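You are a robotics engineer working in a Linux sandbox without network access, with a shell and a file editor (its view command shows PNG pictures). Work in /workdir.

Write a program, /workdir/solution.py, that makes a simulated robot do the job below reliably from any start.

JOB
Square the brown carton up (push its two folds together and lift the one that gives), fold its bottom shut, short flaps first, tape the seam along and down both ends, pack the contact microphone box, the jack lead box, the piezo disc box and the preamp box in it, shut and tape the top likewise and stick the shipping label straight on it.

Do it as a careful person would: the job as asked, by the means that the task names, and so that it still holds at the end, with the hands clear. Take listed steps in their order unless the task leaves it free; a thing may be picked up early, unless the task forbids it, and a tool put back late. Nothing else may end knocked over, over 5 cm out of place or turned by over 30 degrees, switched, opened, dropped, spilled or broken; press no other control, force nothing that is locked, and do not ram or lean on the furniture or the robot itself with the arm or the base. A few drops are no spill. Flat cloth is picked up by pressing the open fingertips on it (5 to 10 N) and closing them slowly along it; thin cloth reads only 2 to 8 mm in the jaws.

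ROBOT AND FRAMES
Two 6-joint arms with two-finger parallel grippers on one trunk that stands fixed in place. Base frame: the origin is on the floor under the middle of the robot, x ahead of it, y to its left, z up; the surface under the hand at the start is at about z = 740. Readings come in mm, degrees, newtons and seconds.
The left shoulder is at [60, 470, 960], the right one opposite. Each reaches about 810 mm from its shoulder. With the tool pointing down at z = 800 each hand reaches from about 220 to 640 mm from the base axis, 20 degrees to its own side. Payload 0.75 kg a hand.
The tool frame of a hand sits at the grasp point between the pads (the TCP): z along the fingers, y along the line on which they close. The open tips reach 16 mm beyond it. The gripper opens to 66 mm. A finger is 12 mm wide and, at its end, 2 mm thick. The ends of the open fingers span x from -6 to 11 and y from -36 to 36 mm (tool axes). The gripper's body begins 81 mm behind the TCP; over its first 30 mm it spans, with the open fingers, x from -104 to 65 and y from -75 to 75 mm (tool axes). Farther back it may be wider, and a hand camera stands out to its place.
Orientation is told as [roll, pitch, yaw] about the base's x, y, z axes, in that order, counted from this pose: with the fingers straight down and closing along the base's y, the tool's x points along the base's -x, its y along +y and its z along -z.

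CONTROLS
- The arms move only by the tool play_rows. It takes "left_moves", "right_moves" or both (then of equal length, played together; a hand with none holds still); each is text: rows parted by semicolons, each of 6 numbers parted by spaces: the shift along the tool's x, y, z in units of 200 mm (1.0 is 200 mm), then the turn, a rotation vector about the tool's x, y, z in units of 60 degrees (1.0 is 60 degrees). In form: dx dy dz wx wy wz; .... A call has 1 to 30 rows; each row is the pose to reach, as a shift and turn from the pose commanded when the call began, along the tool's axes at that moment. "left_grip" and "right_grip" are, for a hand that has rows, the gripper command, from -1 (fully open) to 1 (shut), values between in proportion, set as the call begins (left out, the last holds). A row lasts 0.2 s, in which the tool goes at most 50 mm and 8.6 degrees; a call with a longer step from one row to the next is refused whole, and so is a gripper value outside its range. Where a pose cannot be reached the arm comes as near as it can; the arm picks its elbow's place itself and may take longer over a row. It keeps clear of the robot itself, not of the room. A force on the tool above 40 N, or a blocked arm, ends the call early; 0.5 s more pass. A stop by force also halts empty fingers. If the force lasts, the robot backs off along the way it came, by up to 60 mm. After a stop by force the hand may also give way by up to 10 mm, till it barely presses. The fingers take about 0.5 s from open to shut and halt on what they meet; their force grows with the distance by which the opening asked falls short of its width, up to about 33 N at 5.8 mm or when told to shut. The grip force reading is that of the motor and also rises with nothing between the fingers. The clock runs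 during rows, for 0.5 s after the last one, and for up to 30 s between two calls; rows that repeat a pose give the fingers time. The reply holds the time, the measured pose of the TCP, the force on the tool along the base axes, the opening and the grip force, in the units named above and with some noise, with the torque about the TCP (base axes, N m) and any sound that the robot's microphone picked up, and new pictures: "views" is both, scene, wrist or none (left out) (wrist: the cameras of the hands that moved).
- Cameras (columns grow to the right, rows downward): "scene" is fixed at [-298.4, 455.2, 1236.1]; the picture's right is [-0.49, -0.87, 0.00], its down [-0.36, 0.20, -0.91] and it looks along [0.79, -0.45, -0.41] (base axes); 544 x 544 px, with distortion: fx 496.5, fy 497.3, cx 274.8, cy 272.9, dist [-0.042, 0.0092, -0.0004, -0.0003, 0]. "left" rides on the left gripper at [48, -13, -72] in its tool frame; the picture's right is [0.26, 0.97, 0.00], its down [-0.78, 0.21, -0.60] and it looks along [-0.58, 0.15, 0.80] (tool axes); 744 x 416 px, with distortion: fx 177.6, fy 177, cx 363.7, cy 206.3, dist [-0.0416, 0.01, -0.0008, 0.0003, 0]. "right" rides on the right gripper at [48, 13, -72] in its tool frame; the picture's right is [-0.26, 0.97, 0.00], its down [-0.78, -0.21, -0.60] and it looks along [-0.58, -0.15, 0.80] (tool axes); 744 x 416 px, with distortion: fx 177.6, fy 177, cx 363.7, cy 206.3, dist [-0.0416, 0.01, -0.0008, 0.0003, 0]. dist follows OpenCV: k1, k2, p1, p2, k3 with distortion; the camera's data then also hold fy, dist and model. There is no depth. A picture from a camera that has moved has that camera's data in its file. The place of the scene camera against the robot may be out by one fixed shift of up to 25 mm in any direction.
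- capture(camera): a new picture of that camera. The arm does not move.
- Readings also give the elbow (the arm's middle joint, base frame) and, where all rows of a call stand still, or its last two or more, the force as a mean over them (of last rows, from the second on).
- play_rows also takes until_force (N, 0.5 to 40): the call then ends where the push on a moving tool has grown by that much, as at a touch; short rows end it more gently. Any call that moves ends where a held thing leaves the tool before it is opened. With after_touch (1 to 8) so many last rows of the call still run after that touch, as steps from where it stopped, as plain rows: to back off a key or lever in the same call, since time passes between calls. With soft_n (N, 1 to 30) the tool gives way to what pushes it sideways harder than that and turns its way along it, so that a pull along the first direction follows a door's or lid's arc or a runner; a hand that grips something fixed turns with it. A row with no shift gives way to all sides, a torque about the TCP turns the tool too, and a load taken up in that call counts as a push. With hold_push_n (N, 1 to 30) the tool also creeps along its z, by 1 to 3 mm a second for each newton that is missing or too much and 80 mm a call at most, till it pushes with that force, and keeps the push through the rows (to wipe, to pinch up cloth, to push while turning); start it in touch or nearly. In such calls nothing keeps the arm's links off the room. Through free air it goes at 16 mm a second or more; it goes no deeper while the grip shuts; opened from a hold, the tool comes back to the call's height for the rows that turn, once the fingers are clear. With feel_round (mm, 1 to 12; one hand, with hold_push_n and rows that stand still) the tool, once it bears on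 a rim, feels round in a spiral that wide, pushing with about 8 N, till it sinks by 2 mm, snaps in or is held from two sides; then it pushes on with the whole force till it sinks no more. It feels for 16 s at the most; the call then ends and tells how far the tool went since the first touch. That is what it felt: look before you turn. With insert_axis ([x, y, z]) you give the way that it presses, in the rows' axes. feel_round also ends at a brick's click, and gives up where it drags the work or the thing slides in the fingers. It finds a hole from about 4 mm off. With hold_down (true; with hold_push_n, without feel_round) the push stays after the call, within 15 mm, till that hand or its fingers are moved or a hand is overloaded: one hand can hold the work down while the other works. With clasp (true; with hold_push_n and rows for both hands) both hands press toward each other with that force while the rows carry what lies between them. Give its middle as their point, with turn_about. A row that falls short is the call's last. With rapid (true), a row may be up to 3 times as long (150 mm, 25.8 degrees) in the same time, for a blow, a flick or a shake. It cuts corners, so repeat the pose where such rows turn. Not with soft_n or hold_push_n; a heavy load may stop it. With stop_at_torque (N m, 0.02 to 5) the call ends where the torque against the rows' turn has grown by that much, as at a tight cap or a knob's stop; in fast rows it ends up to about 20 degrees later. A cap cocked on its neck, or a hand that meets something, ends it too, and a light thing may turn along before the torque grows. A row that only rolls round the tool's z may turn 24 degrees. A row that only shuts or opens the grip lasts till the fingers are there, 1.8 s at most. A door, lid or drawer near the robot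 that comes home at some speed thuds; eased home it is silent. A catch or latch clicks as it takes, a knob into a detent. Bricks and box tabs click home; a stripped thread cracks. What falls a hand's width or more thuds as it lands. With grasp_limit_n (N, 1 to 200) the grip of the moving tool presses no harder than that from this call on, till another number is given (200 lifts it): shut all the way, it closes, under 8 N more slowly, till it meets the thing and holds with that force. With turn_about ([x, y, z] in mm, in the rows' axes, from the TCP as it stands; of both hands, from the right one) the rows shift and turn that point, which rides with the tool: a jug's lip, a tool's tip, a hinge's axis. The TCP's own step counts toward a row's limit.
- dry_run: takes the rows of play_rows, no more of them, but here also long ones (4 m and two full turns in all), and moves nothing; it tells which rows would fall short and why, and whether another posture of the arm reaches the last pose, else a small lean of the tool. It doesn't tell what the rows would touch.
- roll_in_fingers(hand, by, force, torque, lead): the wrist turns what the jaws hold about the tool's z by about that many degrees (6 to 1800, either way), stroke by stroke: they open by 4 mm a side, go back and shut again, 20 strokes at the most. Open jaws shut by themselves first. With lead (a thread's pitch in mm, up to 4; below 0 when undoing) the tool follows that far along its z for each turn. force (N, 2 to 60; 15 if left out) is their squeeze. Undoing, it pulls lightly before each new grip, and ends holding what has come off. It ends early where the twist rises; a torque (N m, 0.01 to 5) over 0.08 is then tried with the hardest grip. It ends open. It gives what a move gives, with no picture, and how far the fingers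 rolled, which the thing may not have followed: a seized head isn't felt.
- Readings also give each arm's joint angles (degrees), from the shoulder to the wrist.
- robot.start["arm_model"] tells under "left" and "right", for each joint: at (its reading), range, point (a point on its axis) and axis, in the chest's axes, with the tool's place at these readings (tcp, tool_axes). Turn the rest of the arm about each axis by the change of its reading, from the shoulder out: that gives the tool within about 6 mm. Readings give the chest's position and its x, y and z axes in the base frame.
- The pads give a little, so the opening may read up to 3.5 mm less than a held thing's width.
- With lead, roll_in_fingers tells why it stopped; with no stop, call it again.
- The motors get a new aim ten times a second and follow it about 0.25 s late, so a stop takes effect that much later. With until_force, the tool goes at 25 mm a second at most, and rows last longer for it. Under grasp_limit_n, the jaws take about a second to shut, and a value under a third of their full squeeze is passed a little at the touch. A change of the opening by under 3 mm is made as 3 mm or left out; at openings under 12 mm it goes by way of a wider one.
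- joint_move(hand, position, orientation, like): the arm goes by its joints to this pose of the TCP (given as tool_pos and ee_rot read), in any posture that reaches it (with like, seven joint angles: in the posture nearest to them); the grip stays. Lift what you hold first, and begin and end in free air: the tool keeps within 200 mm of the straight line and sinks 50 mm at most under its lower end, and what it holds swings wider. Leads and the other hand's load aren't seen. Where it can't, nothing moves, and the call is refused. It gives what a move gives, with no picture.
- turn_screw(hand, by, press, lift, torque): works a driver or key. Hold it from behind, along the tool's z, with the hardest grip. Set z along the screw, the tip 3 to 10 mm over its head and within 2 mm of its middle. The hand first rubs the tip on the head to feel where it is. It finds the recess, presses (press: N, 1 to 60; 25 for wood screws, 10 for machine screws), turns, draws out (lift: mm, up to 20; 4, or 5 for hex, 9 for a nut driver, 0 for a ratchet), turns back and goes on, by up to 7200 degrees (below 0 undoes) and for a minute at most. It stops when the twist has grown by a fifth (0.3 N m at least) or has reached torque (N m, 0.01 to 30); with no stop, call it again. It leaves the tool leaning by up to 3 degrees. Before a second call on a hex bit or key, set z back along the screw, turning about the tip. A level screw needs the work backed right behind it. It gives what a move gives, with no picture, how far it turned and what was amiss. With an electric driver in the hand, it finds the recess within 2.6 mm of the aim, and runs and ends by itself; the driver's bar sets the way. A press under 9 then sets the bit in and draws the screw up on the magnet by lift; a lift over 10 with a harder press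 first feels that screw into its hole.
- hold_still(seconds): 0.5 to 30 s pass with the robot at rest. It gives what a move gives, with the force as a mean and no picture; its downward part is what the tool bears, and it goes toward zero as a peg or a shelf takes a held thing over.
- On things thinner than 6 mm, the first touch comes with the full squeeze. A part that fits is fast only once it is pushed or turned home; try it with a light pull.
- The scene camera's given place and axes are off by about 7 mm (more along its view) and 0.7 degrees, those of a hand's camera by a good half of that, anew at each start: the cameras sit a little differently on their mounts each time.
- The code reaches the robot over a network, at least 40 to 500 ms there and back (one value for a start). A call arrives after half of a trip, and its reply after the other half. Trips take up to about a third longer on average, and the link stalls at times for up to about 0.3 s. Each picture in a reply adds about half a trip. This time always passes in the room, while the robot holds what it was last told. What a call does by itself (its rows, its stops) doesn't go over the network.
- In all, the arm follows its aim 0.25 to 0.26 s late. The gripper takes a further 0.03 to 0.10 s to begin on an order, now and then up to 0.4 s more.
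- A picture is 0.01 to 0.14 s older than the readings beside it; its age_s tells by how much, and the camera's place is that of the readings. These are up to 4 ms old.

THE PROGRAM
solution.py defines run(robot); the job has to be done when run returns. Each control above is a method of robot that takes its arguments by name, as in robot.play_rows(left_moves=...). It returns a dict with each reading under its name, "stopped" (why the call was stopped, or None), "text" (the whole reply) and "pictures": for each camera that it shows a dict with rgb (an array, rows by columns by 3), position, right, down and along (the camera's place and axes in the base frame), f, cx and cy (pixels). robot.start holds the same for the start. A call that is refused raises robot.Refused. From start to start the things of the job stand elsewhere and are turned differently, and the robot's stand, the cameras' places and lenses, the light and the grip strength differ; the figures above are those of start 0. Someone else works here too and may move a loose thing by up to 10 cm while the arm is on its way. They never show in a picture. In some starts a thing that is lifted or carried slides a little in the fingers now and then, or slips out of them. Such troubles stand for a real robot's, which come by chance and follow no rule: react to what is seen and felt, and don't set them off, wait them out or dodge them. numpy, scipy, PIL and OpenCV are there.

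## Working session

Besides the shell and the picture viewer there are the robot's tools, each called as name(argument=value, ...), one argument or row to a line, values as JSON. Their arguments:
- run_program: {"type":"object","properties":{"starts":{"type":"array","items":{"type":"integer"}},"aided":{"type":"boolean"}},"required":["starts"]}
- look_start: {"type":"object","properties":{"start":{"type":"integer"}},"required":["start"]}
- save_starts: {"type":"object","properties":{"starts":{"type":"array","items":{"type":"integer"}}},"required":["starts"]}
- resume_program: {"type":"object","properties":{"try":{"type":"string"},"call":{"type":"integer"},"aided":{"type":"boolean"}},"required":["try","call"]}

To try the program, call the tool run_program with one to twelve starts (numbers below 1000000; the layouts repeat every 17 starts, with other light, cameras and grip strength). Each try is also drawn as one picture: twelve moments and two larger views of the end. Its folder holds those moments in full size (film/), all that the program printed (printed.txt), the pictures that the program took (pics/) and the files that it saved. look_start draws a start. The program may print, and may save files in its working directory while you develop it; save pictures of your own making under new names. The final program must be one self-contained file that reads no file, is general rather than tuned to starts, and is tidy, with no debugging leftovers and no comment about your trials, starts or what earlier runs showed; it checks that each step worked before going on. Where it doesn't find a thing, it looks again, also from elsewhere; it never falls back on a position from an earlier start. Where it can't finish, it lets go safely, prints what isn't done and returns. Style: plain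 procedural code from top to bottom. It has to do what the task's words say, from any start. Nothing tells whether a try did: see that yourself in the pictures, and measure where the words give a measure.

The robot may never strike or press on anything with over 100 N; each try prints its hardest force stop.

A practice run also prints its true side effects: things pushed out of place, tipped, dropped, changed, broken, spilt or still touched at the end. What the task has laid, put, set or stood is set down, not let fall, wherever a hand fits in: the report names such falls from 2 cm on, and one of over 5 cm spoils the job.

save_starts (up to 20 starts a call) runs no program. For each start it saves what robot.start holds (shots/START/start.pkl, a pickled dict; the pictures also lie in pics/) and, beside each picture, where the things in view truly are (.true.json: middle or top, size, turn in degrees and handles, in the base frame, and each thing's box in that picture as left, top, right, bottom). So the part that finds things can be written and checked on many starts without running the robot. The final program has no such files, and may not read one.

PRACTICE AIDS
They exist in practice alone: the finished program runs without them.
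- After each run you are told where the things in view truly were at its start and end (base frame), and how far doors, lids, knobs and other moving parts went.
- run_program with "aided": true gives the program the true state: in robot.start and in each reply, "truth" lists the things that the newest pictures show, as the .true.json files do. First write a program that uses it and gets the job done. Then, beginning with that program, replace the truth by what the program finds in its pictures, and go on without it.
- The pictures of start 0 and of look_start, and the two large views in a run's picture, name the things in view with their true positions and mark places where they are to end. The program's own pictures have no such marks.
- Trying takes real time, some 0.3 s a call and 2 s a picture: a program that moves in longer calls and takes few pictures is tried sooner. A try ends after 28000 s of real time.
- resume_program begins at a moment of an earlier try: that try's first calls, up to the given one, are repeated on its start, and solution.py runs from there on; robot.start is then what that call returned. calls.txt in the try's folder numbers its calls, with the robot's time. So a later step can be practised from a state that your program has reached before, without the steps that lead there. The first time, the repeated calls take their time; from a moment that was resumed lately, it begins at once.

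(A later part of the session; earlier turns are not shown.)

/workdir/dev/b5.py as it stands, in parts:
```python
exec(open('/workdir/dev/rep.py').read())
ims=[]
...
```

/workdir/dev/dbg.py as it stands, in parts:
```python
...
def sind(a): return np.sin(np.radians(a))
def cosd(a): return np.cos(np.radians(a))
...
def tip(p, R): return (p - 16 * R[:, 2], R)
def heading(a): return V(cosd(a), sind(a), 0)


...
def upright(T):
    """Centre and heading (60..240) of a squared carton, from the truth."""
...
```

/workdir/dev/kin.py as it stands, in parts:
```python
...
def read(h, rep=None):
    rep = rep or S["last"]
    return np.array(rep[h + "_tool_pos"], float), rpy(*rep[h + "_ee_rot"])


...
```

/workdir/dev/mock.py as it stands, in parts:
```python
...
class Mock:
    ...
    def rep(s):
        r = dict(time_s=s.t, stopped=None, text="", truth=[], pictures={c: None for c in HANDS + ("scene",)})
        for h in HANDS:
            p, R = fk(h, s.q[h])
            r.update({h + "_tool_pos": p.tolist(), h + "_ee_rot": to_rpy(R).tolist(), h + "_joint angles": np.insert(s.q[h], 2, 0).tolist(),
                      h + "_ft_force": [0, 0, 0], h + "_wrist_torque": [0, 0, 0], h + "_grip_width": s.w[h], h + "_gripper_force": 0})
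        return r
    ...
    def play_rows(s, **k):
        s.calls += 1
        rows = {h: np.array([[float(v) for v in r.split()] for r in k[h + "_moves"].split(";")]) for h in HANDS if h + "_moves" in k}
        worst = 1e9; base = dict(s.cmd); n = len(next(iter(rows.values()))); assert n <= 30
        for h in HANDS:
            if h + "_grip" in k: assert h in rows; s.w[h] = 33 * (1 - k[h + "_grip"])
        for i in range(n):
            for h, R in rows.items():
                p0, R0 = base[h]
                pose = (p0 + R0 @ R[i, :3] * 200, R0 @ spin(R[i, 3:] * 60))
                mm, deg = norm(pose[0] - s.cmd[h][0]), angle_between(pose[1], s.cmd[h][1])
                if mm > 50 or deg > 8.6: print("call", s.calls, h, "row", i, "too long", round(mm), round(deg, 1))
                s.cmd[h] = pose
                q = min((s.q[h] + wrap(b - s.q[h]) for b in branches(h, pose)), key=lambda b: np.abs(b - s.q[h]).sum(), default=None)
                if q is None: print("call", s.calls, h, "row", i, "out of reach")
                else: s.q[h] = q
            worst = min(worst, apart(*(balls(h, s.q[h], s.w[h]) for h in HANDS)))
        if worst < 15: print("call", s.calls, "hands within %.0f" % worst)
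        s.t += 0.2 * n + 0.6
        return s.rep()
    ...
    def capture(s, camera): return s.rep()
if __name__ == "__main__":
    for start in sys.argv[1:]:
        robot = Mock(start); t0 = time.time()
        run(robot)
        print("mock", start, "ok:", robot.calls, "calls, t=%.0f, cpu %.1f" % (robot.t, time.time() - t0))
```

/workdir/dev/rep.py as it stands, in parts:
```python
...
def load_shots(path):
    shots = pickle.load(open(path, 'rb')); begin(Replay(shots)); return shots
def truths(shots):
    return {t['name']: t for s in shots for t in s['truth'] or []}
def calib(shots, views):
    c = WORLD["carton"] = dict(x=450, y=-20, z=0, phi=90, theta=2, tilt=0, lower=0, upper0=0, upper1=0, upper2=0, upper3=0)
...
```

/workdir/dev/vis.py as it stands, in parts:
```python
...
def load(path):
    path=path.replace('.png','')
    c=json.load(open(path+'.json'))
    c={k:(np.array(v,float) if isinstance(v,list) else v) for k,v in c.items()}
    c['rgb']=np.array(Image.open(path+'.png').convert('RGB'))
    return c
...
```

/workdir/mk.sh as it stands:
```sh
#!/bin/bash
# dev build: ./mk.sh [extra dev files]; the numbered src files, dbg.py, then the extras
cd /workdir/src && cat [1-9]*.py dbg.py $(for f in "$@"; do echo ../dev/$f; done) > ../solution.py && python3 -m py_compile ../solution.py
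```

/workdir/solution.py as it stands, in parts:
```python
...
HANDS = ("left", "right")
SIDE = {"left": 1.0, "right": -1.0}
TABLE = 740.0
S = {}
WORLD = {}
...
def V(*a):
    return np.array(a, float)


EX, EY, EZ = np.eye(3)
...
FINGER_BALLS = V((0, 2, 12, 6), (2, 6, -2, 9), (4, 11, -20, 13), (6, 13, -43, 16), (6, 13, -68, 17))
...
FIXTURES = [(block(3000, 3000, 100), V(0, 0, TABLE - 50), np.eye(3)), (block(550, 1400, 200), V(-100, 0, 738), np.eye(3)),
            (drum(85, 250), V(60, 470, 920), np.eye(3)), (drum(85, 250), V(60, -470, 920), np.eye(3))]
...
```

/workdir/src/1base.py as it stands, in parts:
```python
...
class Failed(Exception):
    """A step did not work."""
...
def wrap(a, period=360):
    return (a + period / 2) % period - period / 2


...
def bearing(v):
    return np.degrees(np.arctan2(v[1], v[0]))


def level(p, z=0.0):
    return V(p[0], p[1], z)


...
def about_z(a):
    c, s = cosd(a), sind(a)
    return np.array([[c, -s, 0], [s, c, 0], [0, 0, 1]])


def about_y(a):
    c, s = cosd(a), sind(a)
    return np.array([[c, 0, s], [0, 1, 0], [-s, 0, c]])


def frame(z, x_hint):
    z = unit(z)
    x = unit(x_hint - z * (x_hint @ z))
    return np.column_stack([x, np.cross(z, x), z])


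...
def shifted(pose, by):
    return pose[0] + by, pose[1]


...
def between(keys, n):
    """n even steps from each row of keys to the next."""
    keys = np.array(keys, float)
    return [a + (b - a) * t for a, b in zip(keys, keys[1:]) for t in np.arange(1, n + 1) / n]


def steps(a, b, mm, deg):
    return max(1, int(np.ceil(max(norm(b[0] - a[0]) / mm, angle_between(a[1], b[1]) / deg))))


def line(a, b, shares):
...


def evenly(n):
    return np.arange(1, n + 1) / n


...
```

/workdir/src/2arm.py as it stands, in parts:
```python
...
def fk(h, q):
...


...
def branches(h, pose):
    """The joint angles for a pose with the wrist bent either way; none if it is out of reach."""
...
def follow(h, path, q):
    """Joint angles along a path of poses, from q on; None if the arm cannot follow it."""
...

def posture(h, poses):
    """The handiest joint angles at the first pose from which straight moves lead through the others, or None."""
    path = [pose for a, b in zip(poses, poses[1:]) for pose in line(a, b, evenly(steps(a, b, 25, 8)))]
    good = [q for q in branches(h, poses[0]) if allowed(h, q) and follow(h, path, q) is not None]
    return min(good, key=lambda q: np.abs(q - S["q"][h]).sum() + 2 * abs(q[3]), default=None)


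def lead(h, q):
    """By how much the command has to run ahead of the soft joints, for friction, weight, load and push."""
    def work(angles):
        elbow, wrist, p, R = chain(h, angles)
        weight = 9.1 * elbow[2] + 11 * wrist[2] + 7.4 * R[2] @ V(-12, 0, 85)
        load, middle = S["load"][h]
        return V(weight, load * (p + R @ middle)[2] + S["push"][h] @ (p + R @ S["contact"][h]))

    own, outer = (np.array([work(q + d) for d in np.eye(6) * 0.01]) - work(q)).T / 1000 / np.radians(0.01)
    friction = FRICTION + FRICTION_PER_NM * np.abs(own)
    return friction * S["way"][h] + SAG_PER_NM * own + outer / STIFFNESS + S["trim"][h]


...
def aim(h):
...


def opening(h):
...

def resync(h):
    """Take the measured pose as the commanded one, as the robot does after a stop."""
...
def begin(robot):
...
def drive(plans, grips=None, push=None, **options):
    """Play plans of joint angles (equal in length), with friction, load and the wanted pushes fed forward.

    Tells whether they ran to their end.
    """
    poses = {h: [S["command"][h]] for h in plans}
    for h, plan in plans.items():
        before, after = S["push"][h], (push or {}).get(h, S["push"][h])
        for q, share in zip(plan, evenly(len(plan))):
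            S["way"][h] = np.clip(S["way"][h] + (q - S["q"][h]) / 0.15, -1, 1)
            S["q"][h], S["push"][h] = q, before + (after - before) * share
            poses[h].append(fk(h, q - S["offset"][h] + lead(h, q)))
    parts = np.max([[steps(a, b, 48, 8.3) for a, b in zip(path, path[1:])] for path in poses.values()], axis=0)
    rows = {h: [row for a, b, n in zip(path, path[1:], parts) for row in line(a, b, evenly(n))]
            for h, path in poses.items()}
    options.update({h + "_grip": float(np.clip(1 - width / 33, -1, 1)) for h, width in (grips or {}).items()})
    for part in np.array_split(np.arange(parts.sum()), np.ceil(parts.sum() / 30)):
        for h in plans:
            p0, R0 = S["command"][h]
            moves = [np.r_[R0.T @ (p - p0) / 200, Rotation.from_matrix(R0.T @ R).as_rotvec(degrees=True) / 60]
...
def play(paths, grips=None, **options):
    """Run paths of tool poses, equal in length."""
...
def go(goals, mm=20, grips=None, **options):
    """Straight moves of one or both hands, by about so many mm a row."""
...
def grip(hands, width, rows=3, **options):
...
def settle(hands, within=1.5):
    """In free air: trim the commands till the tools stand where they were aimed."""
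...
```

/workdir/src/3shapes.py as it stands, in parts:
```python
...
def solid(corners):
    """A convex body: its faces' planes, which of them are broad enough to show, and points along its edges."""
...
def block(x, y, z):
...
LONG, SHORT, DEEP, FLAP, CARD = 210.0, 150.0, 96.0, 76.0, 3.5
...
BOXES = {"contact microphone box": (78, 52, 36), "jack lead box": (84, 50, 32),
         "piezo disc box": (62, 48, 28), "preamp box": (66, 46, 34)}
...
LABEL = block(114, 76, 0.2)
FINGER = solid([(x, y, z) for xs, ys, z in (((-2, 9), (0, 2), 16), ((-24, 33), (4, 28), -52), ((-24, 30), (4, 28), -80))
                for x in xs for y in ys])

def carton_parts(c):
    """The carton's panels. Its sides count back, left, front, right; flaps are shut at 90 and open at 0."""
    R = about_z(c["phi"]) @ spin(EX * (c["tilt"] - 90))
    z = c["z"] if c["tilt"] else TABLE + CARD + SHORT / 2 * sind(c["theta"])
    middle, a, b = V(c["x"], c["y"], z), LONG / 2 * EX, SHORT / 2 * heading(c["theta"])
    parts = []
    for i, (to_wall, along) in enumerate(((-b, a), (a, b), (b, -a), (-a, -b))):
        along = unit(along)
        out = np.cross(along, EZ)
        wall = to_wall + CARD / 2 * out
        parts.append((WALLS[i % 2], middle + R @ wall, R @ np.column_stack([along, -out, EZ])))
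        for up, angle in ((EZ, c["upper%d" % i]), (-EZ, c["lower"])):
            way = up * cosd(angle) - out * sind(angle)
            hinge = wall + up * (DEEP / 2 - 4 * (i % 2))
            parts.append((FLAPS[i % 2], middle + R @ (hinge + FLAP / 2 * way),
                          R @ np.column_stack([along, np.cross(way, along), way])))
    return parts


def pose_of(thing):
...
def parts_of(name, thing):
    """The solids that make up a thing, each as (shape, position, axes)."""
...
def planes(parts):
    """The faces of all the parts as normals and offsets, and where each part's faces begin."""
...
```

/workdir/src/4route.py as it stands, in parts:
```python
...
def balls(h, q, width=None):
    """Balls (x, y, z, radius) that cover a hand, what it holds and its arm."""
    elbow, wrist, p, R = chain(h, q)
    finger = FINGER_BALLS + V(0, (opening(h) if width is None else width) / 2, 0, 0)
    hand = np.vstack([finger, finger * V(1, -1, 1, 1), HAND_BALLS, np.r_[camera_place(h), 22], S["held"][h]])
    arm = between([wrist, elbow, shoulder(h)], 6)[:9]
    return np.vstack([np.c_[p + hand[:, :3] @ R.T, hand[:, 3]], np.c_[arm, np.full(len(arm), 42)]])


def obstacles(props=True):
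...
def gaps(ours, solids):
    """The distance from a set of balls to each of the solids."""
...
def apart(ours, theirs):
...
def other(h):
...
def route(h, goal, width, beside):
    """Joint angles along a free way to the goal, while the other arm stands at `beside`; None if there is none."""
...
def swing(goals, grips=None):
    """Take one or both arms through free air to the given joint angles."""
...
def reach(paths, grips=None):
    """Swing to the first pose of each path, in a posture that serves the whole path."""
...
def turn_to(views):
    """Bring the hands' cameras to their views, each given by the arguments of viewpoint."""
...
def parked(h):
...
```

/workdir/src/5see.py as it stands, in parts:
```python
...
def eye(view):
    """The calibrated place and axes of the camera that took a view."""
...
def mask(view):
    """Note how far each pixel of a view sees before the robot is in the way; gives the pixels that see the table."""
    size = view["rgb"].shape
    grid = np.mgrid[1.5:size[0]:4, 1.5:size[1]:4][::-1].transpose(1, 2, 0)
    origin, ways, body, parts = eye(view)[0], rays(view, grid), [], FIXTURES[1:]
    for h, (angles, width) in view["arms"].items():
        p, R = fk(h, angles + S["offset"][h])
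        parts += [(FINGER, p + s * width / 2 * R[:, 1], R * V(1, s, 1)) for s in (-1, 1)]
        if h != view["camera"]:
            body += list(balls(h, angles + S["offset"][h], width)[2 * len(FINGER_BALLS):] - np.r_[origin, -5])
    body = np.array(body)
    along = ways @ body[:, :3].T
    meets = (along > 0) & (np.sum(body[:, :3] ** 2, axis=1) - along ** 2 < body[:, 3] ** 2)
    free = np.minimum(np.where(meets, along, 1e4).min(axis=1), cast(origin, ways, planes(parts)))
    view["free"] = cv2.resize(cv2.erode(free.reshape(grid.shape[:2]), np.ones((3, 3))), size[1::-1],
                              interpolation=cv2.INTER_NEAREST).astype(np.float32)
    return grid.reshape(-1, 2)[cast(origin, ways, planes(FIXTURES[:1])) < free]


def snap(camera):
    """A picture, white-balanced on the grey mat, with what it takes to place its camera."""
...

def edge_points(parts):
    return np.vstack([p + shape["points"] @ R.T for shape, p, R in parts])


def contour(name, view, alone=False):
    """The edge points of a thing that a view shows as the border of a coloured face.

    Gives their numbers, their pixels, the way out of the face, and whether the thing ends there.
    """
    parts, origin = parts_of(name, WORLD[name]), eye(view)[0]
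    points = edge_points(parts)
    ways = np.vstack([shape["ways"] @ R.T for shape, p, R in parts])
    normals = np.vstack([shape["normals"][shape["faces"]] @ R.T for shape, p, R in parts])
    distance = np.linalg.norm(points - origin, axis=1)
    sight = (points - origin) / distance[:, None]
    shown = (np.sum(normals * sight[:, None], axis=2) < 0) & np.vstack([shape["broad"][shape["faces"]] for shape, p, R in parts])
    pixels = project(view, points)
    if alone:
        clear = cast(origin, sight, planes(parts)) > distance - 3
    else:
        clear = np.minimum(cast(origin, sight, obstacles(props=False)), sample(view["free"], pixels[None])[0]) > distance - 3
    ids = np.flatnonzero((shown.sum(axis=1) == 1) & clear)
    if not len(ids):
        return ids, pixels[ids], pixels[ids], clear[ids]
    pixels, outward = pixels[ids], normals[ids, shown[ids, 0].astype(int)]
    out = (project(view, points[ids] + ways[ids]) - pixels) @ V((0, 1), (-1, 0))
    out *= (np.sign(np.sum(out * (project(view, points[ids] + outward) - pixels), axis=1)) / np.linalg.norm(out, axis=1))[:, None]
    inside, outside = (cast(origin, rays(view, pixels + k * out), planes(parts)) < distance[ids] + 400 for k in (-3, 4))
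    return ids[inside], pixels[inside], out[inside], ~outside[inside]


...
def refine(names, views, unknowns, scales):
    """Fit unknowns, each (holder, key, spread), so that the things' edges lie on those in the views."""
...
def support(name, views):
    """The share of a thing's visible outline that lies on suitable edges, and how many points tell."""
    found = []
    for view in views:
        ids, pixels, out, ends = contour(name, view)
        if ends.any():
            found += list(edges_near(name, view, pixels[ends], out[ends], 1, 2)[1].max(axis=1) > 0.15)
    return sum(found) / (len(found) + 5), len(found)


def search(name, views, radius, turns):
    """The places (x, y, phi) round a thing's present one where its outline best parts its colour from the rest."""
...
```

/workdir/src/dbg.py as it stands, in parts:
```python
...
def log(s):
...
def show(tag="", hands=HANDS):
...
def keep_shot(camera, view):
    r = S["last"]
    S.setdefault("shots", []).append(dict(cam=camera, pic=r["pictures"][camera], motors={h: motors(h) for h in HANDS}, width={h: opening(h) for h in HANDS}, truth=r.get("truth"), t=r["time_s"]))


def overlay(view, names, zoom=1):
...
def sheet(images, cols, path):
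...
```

```bash
cd /workdir && python3 - <<'E'
p='/workdir/src/3shapes.py'; s=open(p).read()
a=s.index('FINGER = solid'); b=s.index('def carton_parts')
s=s[:a]+'''FINGER = [solid([(x, y, z) for xs, ys, z in ends for x in xs for y in ys]) for ends in (
    (((-2, 9), (0, 2), 16), ((-20, 20), (3, 22), -35)), (((-20, 26), (3, 26), -40), ((-24, 34), (4, 28), -66)))]


def finger_parts(pose, width):
    p, R = pose
    return [(shape, p + s * width / 2 * R[:, 1], R * V(1, s, 1)) for s in (-1, 1) for shape in FINGER]


'''+s[b:]
s+='''def edge_points(parts):
    return np.vstack([p + shape["points"] @ R.T for shape, p, R in parts])


def distance_between(ours, theirs):
    return min(gaps(np.c_[edge_points(a), edge_points(a)[:, 0] * 0], planes(b)).min() for a, b in ((ours, theirs), (theirs, ours)))


'''
open(p,'w').write(s)
p='/workdir/src/5see.py'; s=open(p).read()
a=s.index('def edge_points'); b=s.index('def contour')
s=s[:a]+s[b:]
s=s.replace('''        p, R = fk(h, angles + S["offset"][h])
        parts += [(FINGER, p + s * width / 2 * R[:, 1], R * V(1, s, 1)) for s in (-1, 1)]
''','''        parts += finger_parts(fk(h, angles + S["offset"][h]), width)
''')
open(p,'w').write(s)
E
cat > src/6find.py <<'E'
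# ---------------------------------------------------------------- finding things

LOOSE = dict(x=8, y=8, z=4, phi=10, roll=7, pitch=7)
FLAT = dict(x=8, y=8, z=1.5, phi=6)
LYING = dict(x=8, y=8, phi=4, theta=6)
UPRIGHT = dict(x=8, y=8, z=1, phi=5, theta=5, upper0=8, upper1=8, upper2=8, upper3=8)
CALIBRATION_VIEWS = ((280, 0, 70, 0), (250, -50, 55, -40), (270, 55, 60, 70), (300, 25, 42, -80), (250, -30, 50, 110),
                     (270, 70, 50, 0), (280, -60, 60, 40), (210, 0, 62, -110), (330, 10, 38, 25))
OTHER_VIEWS = ((300, 0, 70), (290, -60, 55), (290, 60, 55))


def middle_of(name):
    return np.mean([p for shape, p, R in parts_of(name, WORLD[name])], axis=0)


def unknowns_of(name, spreads):
    return [(WORLD[name], key, spread) for key, spread in spreads.items()]


def locate(name, views, spreads, radius=130):
    """Update a thing's pose from the views: near its last place, else within the radius. Tells whether it showed."""
    thing, last = WORLD[name], dict(WORLD[name])

    def attempt(x, y, phi):
        thing.update(last, x=x, y=y, phi=phi)
        refine([name], views, unknowns_of(name, spreads), (3, 2, 1, 1))
        return support(name, views), dict(thing)

    tries = [attempt(last["x"], last["y"], last["phi"])]
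    if tries[0][0] < 0.75 and radius:
        thing.update(last)
        turns = range(-90, 90, 15) if name in BOXES else range(-40, 41, 8)
        tries += [attempt(*place) for place in search(name, views, radius, turns)]
    share, best = max(tries, key=lambda entry: entry[0])
    thing.update(best)  #dbg
    report(name, views, share, len(tries))  #dbg
    thing.update(best if share > 0.55 else last)
    return share > 0.55


def find(name, spreads, hands=HANDS):
    """Go and look at a thing, from other sides too if it does not show."""
    views = []
    for standpoint in OTHER_VIEWS:
        turn_to({h: (middle_of(name) + 30 * SIDE[h] * EY * (len(hands) - 1), *standpoint) for h in hands})
        views = views[-3:] + [snap(camera) for camera in (*hands, "scene")]
        if locate(name, views, spreads, 130 if len(views) <= 3 else 250):
            return WORLD[name]
    raise Failed("the %s is not to be seen" % name)


def calibrate():
    """Find the flat carton, and from many looks at it the joints' offsets and the cameras' mounts."""
    S["props"] = [(block(600, 1400, 160), V(500, 0, TABLE), np.eye(3))]
    WORLD["carton"] = dict(x=450, y=0, z=0, phi=90, theta=2, tilt=0, lower=0, upper0=0, upper1=0, upper2=0, upper3=0)
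    swing({h: parked(h) for h in HANDS}, {h: 66 for h in HANDS})
    unknowns = unknowns_of("carton", dict(x=15, y=15, phi=5))
    unknowns += [(S["offset"][h], i, spread) for h in HANDS for i, spread in enumerate((1, 0.5, 0.5, 3, 2, 3))]
    unknowns += [(S["mount"][c], i, spread) for c in S["mount"]
                 for i, spread in enumerate(np.repeat((4, 0.3) if c in HANDS else (12, 0.7), 3))]
    for attempt in range(3):
        views = [snap("scene")]
        if not locate("carton", views, dict(x=15, y=15, phi=5), 220):
            find("carton", dict(x=15, y=15, phi=5))
        target = middle_of("carton")
        S["props"][1:] = [(block(200, 480, 520), level(target, TABLE) + 335 * EX, np.eye(3))]
        for i in range(len(CALIBRATION_VIEWS)):
            turn_to({h: (target + 70 * SIDE[h] * EY, *CALIBRATION_VIEWS[i - 3 * (h == "left")]) for h in HANDS[::(-1) ** i]})
            views += [snap(h) for h in HANDS]
        for scales in ((6, 4, 3, 2), (1, 1, 1)):
            refine(["carton"], views, unknowns, scales)
            for view in views:
                mask(view)
        for h in HANDS:
            resync(h)
        if np.percentile([support("carton", [view]) for view in views], 15) > 0.6:
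            return
        for values in (*S["offset"].values(), *S["mount"].values()):
            values[:] = 0
    raise Failed("the cameras do not agree on the carton")


def survey():
    """Find the boxes on the carton's left, and the tape gun and the label on its right."""
    target, views = middle_of("carton"), []
    for standpoint in OTHER_VIEWS:
        turn_to({"left": (target + 330 * EY, *standpoint), "right": (target - 360 * EY + 30 * EZ, *standpoint)})
        views += [snap(h) for h in HANDS]
    views.append(snap("scene"))
    S["props"] = S["props"][1:]
    guesses = [(name, 310, TABLE + 6 + size[2] / 2, LOOSE) for name, size in BOXES.items()]
    for name, aside, z, spreads in guesses + [("gun", -260, TABLE + 29, FLAT), ("label", -430, TABLE + 75, FLAT)]:
        WORLD[name] = dict(x=target[0], y=target[1] + aside, z=z, phi=0, roll=0, pitch=0)
        if not locate(name, views, spreads, 230):
            find(name, spreads, HANDS[aside < 0:][:1])
    label = WORLD["label"]
    S["props"].append((block(118, 120, 148), level(middle_of("label"), TABLE) + 26 * heading(label["phi"]), about_z(label["phi"])))


E
python3 - <<'E'
p='/workdir/src/5see.py'; s=open(p).read()
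s=s.replace('''"""The share of a thing's visible outline that lies on suitable edges, and how many points tell."""''','''"""The share of a thing's visible outline that lies on suitable edges."""''').replace("return sum(found) / (len(found) + 5), len(found)","return sum(found) / (len(found) + 6)")
open(p,'w').write(s)
E
cat > src/7carton.py <<'E'
# ---------------------------------------------------------------- squaring and folding the carton

def glide(poses, keys, n=6, pushes=None, **options):
    """Move the hands through poses(*key) along the keys; pushes(*key) gives the forces wanted at each key."""
    paths = [poses(*key) for key in between(keys, n)]
    forces = [pushes(*key) for key in between(keys, n)] if pushes else None
    return play({h: [entry[h] for entry in paths] for h in paths[0]}, push=forces, **options)


def paths_of(poses, keys):
    return {h: [poses(*key)[h] for key in keys] for h in poses(*keys[0])}


def feasible(poses, keys):
    return all(posture(h, path) is not None for h, path in paths_of(poses, keys).items())


def things_about(*but):
    return S["props"] + [part for name in WORLD if name not in but for part in parts_of(name, WORLD[name])]


def spread_tube(force):
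    """Push the two folds together, lift the right one and swing it well up, so that the flat carton stays open."""
    c = WORLD["carton"]
    u, w = heading(c["phi"]), heading(c["phi"] - 90)
    corner = V(c["x"], c["y"], TABLE) - (LONG - SHORT * cosd(c["theta"])) / 2 * u

    def poses(lane, theta, gap, lift, lean_left, lean_right, push):
        left = frame(-u * sind(lean_left) - EZ * cosd(lean_left), u)
        right = frame(u * sind(lean_right) - EZ * cosd(lean_right), -u)
        foot = corner + lane * w + lift * EZ
        return {"left": (foot + (LONG + 2 + gap) * u + 3 * EZ - left @ V(-6, 0, 16), left),
                "right": (foot - (SHORT * cosd(theta) + gap) * u + (7 + SHORT * sind(theta)) * EZ - right @ V(-6, 0, 4), right)}

    def room(lane):
        hands = poses(lane, c["theta"], 6, 0, 21, -6, 0)
        return min(distance_between(finger_parts(pose, 0), things_about("carton")) for pose in hands.values())

    lane = max(range(-36, 37, 6), key=lambda lane: min(room(lane), 12) - abs(lane) / 20)
    log("lane %d room %.0f" % (lane, room(lane)))  #dbg
    keys = [(lane, *key) for key in (
        (c["theta"], 6, 70, 21, -6, 0), (c["theta"], 6, 14, 21, -6, 0), (c["theta"], 6, 0, 21, -6, 0),
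        (c["theta"], 0, 0, 21, -6, force), (c["theta"], 0, 0, 21, -6, force), (c["theta"] + 6, 0, 0, 21, -6, force),
        (c["theta"] + 14, 0, 0, 21, -6, 0.8 * force), (32, 0, 0, 21, 0, 8), (50, 0, 0, 26, 5, 4), (66, 0, 0, 30, 10, 2),
        (44, 0, 0, 26, 5, 0), (22, 0, 0, 21, 0, 0), (22, 8, 10, 21, 0, 0), (22, 12, 70, 21, 0, 0))]
    reach(paths_of(poses, keys), {h: 0 for h in HANDS})
    for part in (keys[:5], keys[4:10], keys[9:]):
        glide(poses, part, 6, lambda *key: {h: -SIDE[h] * key[-1] * u for h in HANDS})
        show("spread")  #dbg
    c["theta"] = 20
    c["x"], c["y"] = (corner + (LONG - SHORT * cosd(20)) / 2 * u)[:2]


def stand_up():
    """Pinch the upper layer's near flap and swing the tube upright."""
    c = WORLD["carton"]
    start, height = V(c["x"], c["y"], TABLE) + (DEEP / 2 + FLAP) * heading(c["phi"] - 90), 5 + SHORT * sind(c["theta"])
    end = V(S["bench"][0] - 25, np.clip(c["y"], -70, -25), TABLE)

    def poses(pitch, skew, tilt, bend, lift, back):
        share = (tilt / 90) ** 2
        R = about_z((c["phi"] - 90) * (1 - share))
        T, F = R @ about_y(tilt), R @ about_y(tilt + pitch * (1 - tilt / 90))
        hinge = start + (end - start) * share + lift * EZ + T @ V(-DEEP - FLAP, 0, height)
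        tool = frame(F @ heading(skew), F @ heading(skew - 90))
        return {"right": (hinge - (FLAP - 6) * (R @ about_y(tilt + bend))[:, 0] - back * tool[:, 2], tool)}

    def keys(pitch, skew):
        return [(pitch, skew, *key) for key in ((0, 6, 50, 50), (0, 6, 0, 40), (0, 6, 0, 0), (0, pitch, 0, 0), (20, 0.8 * pitch, 8, 0),
                                                (45, pitch / 2, 12, 0), (70, pitch / 4, 15, 0), (90, 0, 15, 0), (90, 0, -2, 0), (90, 0, -2, 60))]

    def room(grasp):
        path = paths_of(poses, keys(*grasp))["right"]
        q = posture("right", path)
        return -99 if q is None else min(gaps(balls("right", q, 40)[12:], planes(FIXTURES + things_about("carton"))).min()
                                         for q in follow("right", path[:5], q))

    grasp = max([(pitch, skew) for pitch in (25, 32, 40) for skew in (20, 35, 50)], key=lambda grasp: min(room(grasp), 15) - grasp[0] / 5 - abs(grasp[1] - 35) / 10)
    log("grasp %s room %.0f" % (grasp, room(grasp)))  #dbg
    path = keys(*grasp)
    swing({"left": parked("left"), "right": posture("right", paths_of(poses, path)["right"])}, {"right": 40})
    glide(poses, path[:3])
    show("in")  #dbg
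    glide(poses, path[2:4], 3, grips={"right": 0})
    show("shut")  #dbg
    if opening("right") > 1:
        glide(poses, path[3:9], 6)
        show("stood")  #dbg
        c.update(x=end[0] + CARD + SHORT / 2 * sind(c["theta"]), y=end[1], z=TABLE + FLAP + DEEP / 2, phi=90, tilt=90)
    grip(["right"], 40)
    go({"right": shifted(aim("right"), -55 * aim("right")[1][:, 2])})


def twist_square(beyond):
    """Hold both short flaps, turn them past square against the creases' spring, and back."""
    c = WORLD["carton"]

    def poses(x, y, phi, theta, lift):
        out = heading(phi + theta - 90)
        return {h: (V(x, y, c["z"] + DEEP / 2 + FLAP - 12 + lift) + SIDE[h] * (104 * heading(phi) + 1.5 * out),
                    frame(-EZ, heading(phi + theta))) for h in HANDS}

    now, (x, y) = (c["x"], c["y"], c["phi"], c["theta"]), S["bench"]
    keys = [(*now, 45), (*now, 22), (*now, 0), (*now, 10), (x, y, 90, (c["theta"] + 90) / 2, 10), (x, y, 92, 90, 10), (x, y, 95, beyond, 10),
            (x, y, 100, 88, 10), (x, y, 100, 88, -2), (x, y, 100, 88, 45)]
    reach(paths_of(poses, keys), {h: 32 for h in HANDS})
    settle(HANDS)
    glide(poses, keys[:3], 4)
    grip(HANDS, 0)
    show("pinched")  #dbg
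    if min(map(opening, HANDS)) > 1:
        glide(poses, keys[2:7], 8)
        show("twisted")  #dbg
        glide(poses, keys[6:9], 8)
        c.update(x=x, y=y, phi=100, theta=88)
    grip(HANDS, 40)
    go({h: shifted(aim(h), 45 * EZ) for h in HANDS}, 12)


def crease_short_flaps(place):
    """Fold both short flaps in and pinch their creases, so that they stay down; carry the carton to (x, y, phi) by them."""
    c = WORLD["carton"]

    def poses(x, y, phi, lift, left, right, radius, width, lean):
        hands = {}
        for h, angle in zip(HANDS, (left, right)):
            out = SIDE[h] * heading(phi)
            hinge = V(x, y, c["z"] + DEEP / 2 - 4 + lift) + LONG / 2 * out
            up, side = EZ * cosd(lean) + out * sind(lean), out * cosd(lean) - EZ * sind(lean)
            hands[h] = tip(on_flap(hinge, out, angle, radius, 4) + width / 2 * side, frame(-up, heading(phi + 90)))
        return hands

    now, rest = (c["x"], c["y"], c["phi"], 0), np.minimum(V(c["upper1"], c["upper3"]) - 12, 60)
    pinch, there = (156, 156, 33, 20, 22), (*place, 0)
    keys = [(*now, *rest, 100, 66, 25), (*now, *rest, 58, 66, 25), (*now, *(rest + 90) / 2, 52, 66, 25), (*now, 90, 90, 46, 66, 25),
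            (*now, 120, 120, 40, 66, 25), (*now, *pinch), (*now[:3], 6, *pinch), (*place, 6, *pinch), (*there, *pinch),
            (*there, 110, 110, 42, 66, 25), (*there, 60, 60, 55, 66, 25), (*there, 30, 30, 90, 66, 25)]
    reach(paths_of(poses, keys), {h: 66 for h in HANDS})
    glide(poses, keys[:6], 5)
    grip(HANDS, pinch[3], 4)
    show("creased")  #dbg
    glide(poses, keys[5:9], 7)
    grip(HANDS, 66, 2)
    glide(poses, keys[8:], 4)
    c.update(zip(("x", "y", "phi"), place), upper1=95, upper3=95)


def on_flap(hinge, out, angle, radius, above):
    return hinge + radius * (EZ * cosd(angle) - out * sind(angle)) + above * (out * cosd(angle) + EZ * sind(angle))


def carton_top():
    """The middle of the carton's top, the way to its left end and the way to its back."""
    c = WORLD["carton"]
    return V(c["x"], c["y"], c["z"] + DEEP / 2), heading(c["phi"]), heading(c["phi"] - 90)


def shut_long_flaps():
    """Fold the front flap with the right hand and the back flap with the left, which then holds both down."""
    top, u, v = carton_top()
    right, left = frame(v * sind(42) - EZ * cosd(42), u), frame(-EZ * cosd(40) - u * sind(40), u)

    def poses(back, back_radius, front, front_radius, *forces):
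        return {"left": tip(on_flap(top + (SHORT + CARD) / 2 * v, v, back, back_radius, 2) + max(back, 0) / 3.6 * u - 33 * v + 3.5 * EZ, left),
                "right": tip(on_flap(top - (SHORT + CARD) / 2 * v, -v, front, front_radius, 4) - max(front, 0) / 5 * u
                             - 33 * (v * cosd(42) + EZ * sind(42)), right)}

    back, front = (min(WORLD["carton"][flap], 0) - 8 for flap in ("upper0", "upper2"))
    keys = [(back, 110, front, 115, 0, 0, 0), (back, 58, front, 62, 0, 0, 0), (0, 58, 0, 62, 0, 0, 0), (12, 58, 14, 63, 5.5, 0, 0),
            (12, 58, 28, 64, 5.5, 0, 2), (12, 58, 45, 60, 4.5, 0, 4), (10, 58, 68, 52, 2, 0, 5), (6, 58, 90, 45, 2, 0, 8),
            (14, 58, 90, 45, 5.5, 0, 8), (28, 60, 90, 45, 6, 2, 8), (45, 58, 90, 45, 4.5, 4, 8), (68, 52, 90, 45, 2.5, 7, 8),
            (90, 44, 90, 45, 0, 10, 8), (90, 44, 90, 45, 0, 16, 0)]
    reach(paths_of(poses, keys), {h: 66 for h in HANDS})
    for part in (keys[:8], keys[7:]):
        glide(poses, part, 4, lambda *key: {"left": -key[4] * v - key[5] * EZ, "right": key[4] * v - key[6] * EZ})
        show("long")  #dbg
    go({"right": shifted(aim("right"), 70 * (EZ - v))}, 15)
    WORLD["carton"].update(upper0=90, upper1=92, upper2=90, upper3=92)


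E
python3 - <<'E'
p='/workdir/src/2arm.py'; s=open(p).read()
s=s.replace('''        before, after = S["push"][h], (push or {}).get(h, S["push"][h])
        for q, share in zip(plan, evenly(len(plan))):
            S["way"][h] = np.clip(S["way"][h] + (q - S["q"][h]) / 0.15, -1, 1)
            S["q"][h], S["push"][h] = q, before + (after - before) * share
''','''        for q, forces in zip(plan, push or [S["push"]] * len(plan)):
            S["way"][h] = np.clip(S["way"][h] + (q - S["q"][h]) / 0.15, -1, 1)
            S["q"][h], S["push"][h] = q, forces[h]
''')
s=s.replace("Play plans of joint angles (equal in length), with friction, load and the wanted pushes fed forward.","Play plans of joint angles (equal in length), with friction, load and the pushes wanted at each step fed forward.")
open(p,'w').write(s)
E
cat >> src/dbg.py <<'E'
TRUE_NAMES = {"gun": "red tape gun", "label": "shipping label"}


def true_carton(T):
    W = {k.replace("brown carton", "").strip(): v for k, v in T.items() if k.startswith("brown carton")}
    s = ""
    for a, b in (("", "back wall"), ("left wall", "right wall")):
        if a in W and b in W:
            s = "%s" % np.round((V(*W[a]["centre"]) + W[b]["centre"]) / 2).astype(int).tolist()
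    if "" in W: s += " yaw %.0f tilt %.0f" % (W[""]["yaw"], W[""]["tilt"])
    if "left wall" in W and "right wall" in W: s += " phi %.0f" % bearing(V(*W["left wall"]["centre"]) - W["right wall"]["centre"])
    th = [W[k]["now"] for k in ("left wall", "right wall") if k in W]
    s += " th %s" % ("%.0f" % th[0] if th else "?")
    for end in ("bottom", "top"):
        s += " %s " % end[0] + "/".join("%.0f" % W[k]["now"] if k in W else "?" for k in ("%s %s flap" % (side, end) for side in ("back", "left", "front", "right")))
    return s.replace(", ", ",")


def truth_now(n):
    return {t["name"]: t for shot in S.get("shots", [])[-n:] for t in shot["truth"] or []}


def report(name, views, share, tries):
    T, t = truth_now(len(views)), WORLD[name]
    s = "  see#%d %s %.2f%s [%.0f,%.0f,%.0f] phi %.0f" % (len(S["shots"]), name[:6], share, "*" * (tries > 1), t["x"], t["y"], t["z"], t["phi"])
    if name == "carton":
        s += " th %.0f " % t["theta"] + "/".join("%.0f" % t["upper%d" % i] for i in range(4)) + " || " + true_carton(T)
    elif TRUE_NAMES.get(name, name) in T:
        tr = T[TRUE_NAMES.get(name, name)]
        p, R = pose_of(t)
        s += " tilt %.0f || err %s yaw %.0f tilt %s" % (np.degrees(np.arccos(R[2, 2])), np.round(p - R @ V(35.5, 8.5, 0) * (name == "gun") - tr["centre"]).astype(int).tolist(), wrap(t["phi"] - tr["yaw"] - 90 * (name != "gun"), 180), tr["tilt"])
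    log(s)
    if name == "carton" or share < 0.7 or S.get("draw"):
        sheet([overlay(v, [name]) for v in views[-3:]], 3, "see_%03d_%s.jpg" % (len(S["shots"]), name[:3]))


def save_state(tag):
    state = {k: v for k, v in S.items() if k not in ("robot", "shots", "last")}
    pickle.dump((state, WORLD), open("state_%s.pkl" % tag, "wb"))
    log("== %s t=%.1f" % (tag, S["last"]["time_s"]))


def load_state(robot, run, tag):
    state, world = pickle.load(open("/workdir/runs/%s/state_%s.pkl" % (run, tag), "rb"))
    S.update(state, robot=robot, last=robot.start, shots=[])
    WORLD.update(world)


def dump_shots():
    shots = S.get("shots", [])
    for shot in shots:
        if shot["pic"] is not None and shot["pic"]["rgb"].ndim == 3:
            shot["pic"] = dict(shot["pic"], rgb=cv2.imencode(".png", shot["pic"]["rgb"])[1].ravel())
    pickle.dump(shots, open("shots.pkl", "wb"))


def guarded(job):
    import traceback
    try:
        job()
    except Exception:
        log(traceback.format_exc()[-700:])
    dump_shots()


E
python3 - <<'E'
p='/workdir/src/dbg.py'; s=open(p).read()
s=s.replace('''truth=r.get("truth"), t=r["time_s"]))''','''truth=r.get("truth"), t=r["time_s"], world={k: dict(v) for k, v in WORLD.items()}))''')
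open(p,'w').write(s)
p='/workdir/dev/rep.py'; s=open(p).read()
s=s.replace('''    shots = pickle.load(open(path, 'rb')); begin''','''    shots = pickle.load(open(path, 'rb'))
    for x in shots:
        if x['pic']['rgb'].ndim == 1: x['pic']['rgb'] = cv2.imdecode(x['pic']['rgb'], -1)
    begin''')
open(p,'w').write(s)
p='/workdir/dev/mock.py'; s=open(p).read()
s=s.replace('''if __name__ == "__main__":''','''def snap(camera): return dict(camera=camera)
def calibrate():
    T = {t["name"]: t for t in S["robot"].start["truth"]}; S["T"] = T
    X, Y = T["brown carton front top flap"]["centre"][:2]; X -= 86
    WORLD["carton"] = dict(x=X, y=Y - 75, z=0, phi=90, theta=2, tilt=0, lower=0, upper0=0, upper1=0, upper2=0, upper3=0)
    S["props"] = [None, (block(200, 480, 520), V(X + 335, Y - 75, TABLE), np.eye(3))]
def locate(name, views, spreads, radius=0):
    t, T = WORLD[name], S["T"]
    if name not in S.setdefault("mocked", ["carton"]):
        S["mocked"].append(name)
        tr = T.get(TRUE_NAMES.get(name, name)); c = WORLD["carton"]
        if tr is None: tr = dict(centre=[c["x"] + 10, c["y"] + (-275 if name == "gun" else 400), 769], yaw=6)
        t.update(zip("xyz", tr["centre"]), phi=wrap(tr["yaw"] + 90 * (name != "gun"), 180))
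        if name == "gun": t.update(zip("xyz", V(*tr["centre"]) + about_z(tr["yaw"]) @ V(35.5, 8.5, 0)))
    return True
_survey = survey
def survey():
    S["props"][0] = S["props"][1]; _survey()
if __name__ == "__main__":''')
s=s.replace('''        run(robot)
''','''        log("#### %s" % start); run(robot)
''')
open(p,'w').write(s)
E
cat > dev/f2.py <<'E'
def run(robot):
    begin(robot)
    def job():
        calibrate(); log("off %s" % {h: S["offset"][h].round(1).tolist() for h in HANDS}); survey(); save_state("surveyed")
        c = WORLD["carton"]
        S["bench"] = (385 + 0.4 * (c["x"] - 425), -20)
        spread_tube(20); find("carton", LYING); save_state("spread")
        stand_up(); find("carton", UPRIGHT); save_state("stood")
        twist_square(141); find("carton", UPRIGHT); save_state("square")
        crease_short_flaps((*S["bench"], 135)); find("carton", UPRIGHT); save_state("creased")
        shut_long_flaps(); locate("carton", [snap(k) for k in ("left", "right", "scene")], UPRIGHT); save_state("shut")
    guarded(job)
E
./mk.sh f2.py && python3 dev/mock.py $(seq 0 16) && grep -E "###|lane|grasp|Failed|Error" /tmp/mock/log.txt | tr '\n' ' ' | sed 's/####/\n/g'
```

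```text
mock 0 ok: 16 calls, t=52, cpu 2.0
mock 1 ok: 8 calls, t=32, cpu 0.4
mock 2 ok: 1 calls, t=2, cpu 1.4
mock 3 ok: 1 calls, t=1, cpu 1.9
mock 4 ok: 14 calls, t=47, cpu 0.5
mock 5 ok: 14 calls, t=47, cpu 0.5
mock 6 ok: 14 calls, t=49, cpu 0.5
mock 7 ok: 8 calls, t=32, cpu 0.4
mock 8 ok: 1 calls, t=1, cpu 1.5
mock 9 ok: 14 calls, t=47, cpu 0.5
mock 10 ok: 14 calls, t=48, cpu 0.5
mock 11 ok: 14 calls, t=48, cpu 0.5
mock 12 ok: 1 calls, t=2, cpu 1.5
mock 13 ok: 14 calls, t=47, cpu 0.5
mock 14 ok: 1 calls, t=2, cpu 1.5
mock 15 ok: 14 calls, t=47, cpu 0.5
mock 16 ok: 8 calls, t=32, cpu 0.3

 0 lane -36 room 12 grasp (32, 50) room -14 Failed: the left arm has no posture for the next step 
 1 lane -30 room 14 TypeError: 'NoneType' object is not iterable 
 2 Failed: there is no free way for the arms 
 3 Failed: there is no free way for the arms 
 4 lane -30 room 14 grasp (32, 50) room -14 Failed: the left arm has no posture for the next step 
 5 lane -36 room -5 grasp (32, 50) room -14 Failed: the left arm has no posture for the next step 
 6 lane -30 room 14 grasp (32, 50) room -14 Failed: the left arm has no posture for the next step 
 7 lane -30 room 14 TypeError: 'NoneType' object is not iterable 
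 8 Failed: there is no free way for the arms 
 9 lane -30 room 14 grasp (32, 50) room -14 Failed: the left arm has no posture for the next step 
 10 lane -6 room 6 grasp (32, 50) room -15 Failed: the left arm has no posture for the next step 
 11 lane -30 room 14 grasp (32, 50) room -15 Failed: the left arm has no posture for the next step 
 12 Failed: there is no free way for the arms 
 13 lane -30 room 6 grasp (32, 50) room -14 Failed: the left arm has no posture for the next step 
 14 Failed: there is no free way for the arms 
 15 lane -30 room 14 grasp (32, 50) room -14 Failed: the left arm has no posture for the next step 
 16 lane -36 room 4 TypeError: 'NoneType' object is not iterable 
```

```bash
cd /workdir && python3 - <<'E'
p='/workdir/src/2arm.py'; s=open(p).read()
a=s.index('def posture('); b=s.index('def lead(')
s=s[:a]+'''def trace(h, poses):
    """Joint angles along straight moves through the poses, in the handiest posture that serves them all, or None."""
    path = poses[:1] + [pose for a, b in zip(poses, poses[1:]) for pose in line(a, b, evenly(steps(a, b, 25, 8)))]
    plans = filter(None, [follow(h, path, q) for q in branches(h, poses[0])])
    return min(plans, key=lambda plan: np.abs(plan[0] - S["q"][h]).sum() + 2 * abs(plan[0][3]), default=None)


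def posture(h, poses):
    return (trace(h, poses) or [None])[0]


'''+s[b:]
open(p,'w').write(s)
p='/workdir/src/7carton.py'; s=open(p).read()
a=s.index('    def room(grasp)'); b=s.index('    grasp = max(')
s=s[:a]+'''    def room(grasp):
        return headroom(paths_of(poses, keys(*grasp)), 40, "carton")

'''+s[b:]
s=s.replace('''def feasible(poses, keys):
    return all(posture(h, path) is not None for h, path in paths_of(poses, keys).items())
''','''def headroom(paths, width, *but):
    """How far the hands, without their fingers, keep from the room and the things along the paths; -99 if out of reach."""
    plans, solids = {h: trace(h, path) for h, path in paths.items()}, planes(FIXTURES + things_about(*but))
    if not all(plans.values()):
        return -99
    return min(gaps(balls(h, q, width)[2 * len(FINGER_BALLS):], solids).min() for h, plan in plans.items() for q in plan)
''')
s=s.replace("((0, 6, 50, 50), (0, 6, 0, 40),","((0, 6, 50, 32), (0, 6, 0, 30),").replace("for pitch in (25, 32, 40) for skew in (20, 35, 50)]","for pitch in (25, 32, 40, 48) for skew in (10, 20, 35, 50)]")
s=s.replace('''    path = keys(*grasp)
''','''    log(str([[round(room((pitch, skew))) for skew in (10, 20, 35, 50)] for pitch in (25, 32, 40, 48)]))
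    path = keys(*grasp)
''')
open(p,'w').write(s)
p='/workdir/dev/mock.py'; s=open(p).read()
s=s.replace('s.w[h] = 33 * (1 - k[h + "_grip"])','s.w[h] = max(3, 33 * (1 - k[h + "_grip"]))').replace('''    S["props"] = [None, (''','''    swing({h: parked(h) for h in HANDS})
    S["props"] = [None, (''')
open(p,'w').write(s)
E
./mk.sh f2.py && python3 dev/mock.py 0 1 2 3 10 12 && grep -E "###|lane|grasp|Failed|Error|^\[\[|in job|==" /tmp/mock/log.txt | tr '\n' ' ' | sed 's/####/\n/g'
```

```text
mock 0 ok: 34 calls, t=109, cpu 2.6
mock 1 ok: 18 calls, t=60, cpu 2.7
mock 2 ok: 1 calls, t=2, cpu 1.3
mock 3 ok: 1 calls, t=1, cpu 1.9
mock 10 ok: 12 calls, t=42, cpu 0.6
mock 12 ok: 1 calls, t=2, cpu 1.5

 0 == surveyed t=12.6 lane -36 room 12 == spread t=36.2 grasp (25, 35) room -18 [[-30, -26, -18, -20], [-29, -24, -17, -18], [-24, -20, -17, -17], [-18, -18, -18, -17]] == stood t=57.0 == square t=85.4   File "<string>", line 1198, in job Failed: there is no free way for the arms 
 1 == surveyed t=9.8 lane -30 room 14 == spread t=33.4 grasp (25, 35) room -18 [[-99, -18, -18, -18], [-99, -18, -18, -17], [-99, -19, -17, -17], [-99, -18, -17, -18]] == stood t=54.6   File "<string>", line 1197, in job Failed: there is no free way for the arms 
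 2   File "<string>", line 1192, in job Failed: there is no free way for the arms 
 3   File "<string>", line 1192, in job Failed: there is no free way for the arms 
 10 == surveyed t=10.6 lane -6 room 6 == spread t=34.2 grasp (48, 35) room -6 [[-30, -26, -18, -20], [-29, -24, -17, -18], [-24, -20, -11, -17], [-16, -10, -6, -13]]   File "<string>", line 1196, in job Failed: the right arm cannot reach [416. -70. 980.] 
 12   File "<string>", line 1192, in job Failed: there is no free way for the arms 
```

```bash
cd /workdir && cat > dev/b6.py <<'E'
import sys; sys.argv=['x']; __name__='m'
exec(open('/workdir/dev/mock.py').read())
np.set_printoptions(precision=0, suppress=True, linewidth=200)
for s in (2,3,12):
    robot=Mock(s); begin(robot)
    print(s,[(S['q'][h], aim(h)[0]) for h in HANDS], parked('left'), parked('right'))
    for h in HANDS:
        print([ (gaps(balls(h,q,66),obstacles()), round(apart(balls(h,q,66),balls(other(h),parked(other(h)),66)))) for q in (S['q'][h],parked(h))], route(h,parked(h),66,S['q'][other(h)]) is not None)
E
python3 dev/b6.py
```

```text
2 [(array([30.,  0., 90.,  0., 90., 30.]), array([ 371.,  291., 1059.])), (array([ 64.,  37.,  35.,   0., 109.,  63.]), array([ 288.,  -11., 1053.]))] [ 27.  -8. 110.  -0.  77.  27.] [ 27.  -8. 110.   0.  77.  27.]
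[(array([301., 203.,  23., 660.]), 461), (array([242., 155.,  26., 684.]), 496)] True
[(array([279., 181., 369., -12.]), 187), (array([242., 155., 684.,  26.]), 496)] False
3 [(array([ 19.,  -7., 102.,   0.,  86.,  19.]), array([ 360.,  365., 1041.])), (array([57., 41., 43.,  0., 97., 57.]), array([352., -19., 976.]))] [ 27.  -8. 110.  -0.  77.  27.] [ 27.  -8. 110.   0.  77.  27.]
[(array([283., 185.,  26., 725.]), 533), (array([242., 155.,  26., 684.]), 496)] True
[(array([218., 163., 410.,  -5.]), 185), (array([242., 155., 684.,  26.]), 496)] False
12 [(array([40.,  5., 87.,  0., 89., 40.]), array([ 351.,  225., 1044.])), (array([ 57.,  43.,  36.,   0., 103.,  57.]), array([352., -18., 999.]))] [ 27.  -8. 110.  -0.  77.  27.] [ 27.  -8. 110.   0.  77.  27.]
[(array([286., 188.,  20., 591.]), 392), (array([242., 155.,  26., 684.]), 496)] True
[(array([240., 166., 410.,  -3.]), 183), (array([242., 155., 684.,  26.]), 496)] False
```

```bash
cd /workdir && sed -i 's/shoulder(h)\], 6)\[:9\]/shoulder(h)], 6)[:8]/' src/4route.py && ./mk.sh f2.py && python3 dev/mock.py 0 1 2 3 10 12 && grep -E "###|lane|grasp|Failed|Error|^\[\[|in job|==" /tmp/mock/log.txt | tr '\n' ' ' | sed 's/####/\n/g'
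```

```text
call 35 hands within 12
call 36 hands within 8
mock 0 ok: 37 calls, t=125, cpu 1.2
mock 1 ok: 27 calls, t=84, cpu 0.9
mock 2 ok: 27 calls, t=85, cpu 0.9
call 35 hands within 12
call 36 hands within 8
mock 3 ok: 37 calls, t=125, cpu 1.2
mock 10 ok: 16 calls, t=57, cpu 0.7
call 36 hands within 12
call 37 hands within 8
mock 12 ok: 38 calls, t=126, cpu 1.2

 0 == surveyed t=10.8 lane -36 room 12 == spread t=34.4 grasp (48, 50) room 10 [[-30, -26, -17, -20], [-29, -24, -12, -6], [-24, -20, -9, 6], [-8, -10, -4, 10]] == stood t=56.8 == square t=83.2 == creased t=106.4 == shut t=124.8 
 1 == surveyed t=10.4 lane -30 room 14 == spread t=34.2 grasp (32, 50) room 17 [[-99, 2, -5, 8], [-99, 13, 12, 17], [-99, 17, 20, 19], [-99, 18, 20, 18]] == stood t=57.2 == square t=84.4   File "<string>", line 1198, in job Failed: the right arm has no posture for the next step 
 2 == surveyed t=10.8 lane -24 room 13 == spread t=34.4 grasp (32, 50) room 17 [[-99, 2, -5, 8], [-99, 13, 12, 17], [-99, 18, 19, 19], [-99, 18, 18, 18]] == stood t=57.4 == square t=84.6   File "<string>", line 1198, in job Failed: the right arm has no posture for the next step 
 3 == surveyed t=11.0 lane -30 room 14 == spread t=34.6 grasp (48, 50) room 10 [[-30, -26, -17, -20], [-29, -24, -12, -6], [-24, -20, -9, 6], [-8, -10, -4, 10]] == stood t=57.0 == square t=83.4 == creased t=106.6 == shut t=125.0 
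 10 == surveyed t=10.6 lane -6 room 6 == spread t=34.4 grasp (48, 50) room 10 [[-30, -26, -17, -20], [-29, -24, -12, -6], [-24, -20, -9, 6], [-8, -10, -4, 10]] == stood t=56.8   File "<string>", line 1197, in job Failed: the left arm has no posture for the next step 
 12 == surveyed t=11.0 lane -30 room 14 == spread t=34.8 grasp (48, 50) room 10 [[-30, -26, -17, -20], [-29, -24, -12, -6], [-24, -20, -9, 6], [-8, -10, -4, 10]] == stood t=57.4 == square t=84.8 == creased t=108.0 == shut t=126.4 
```

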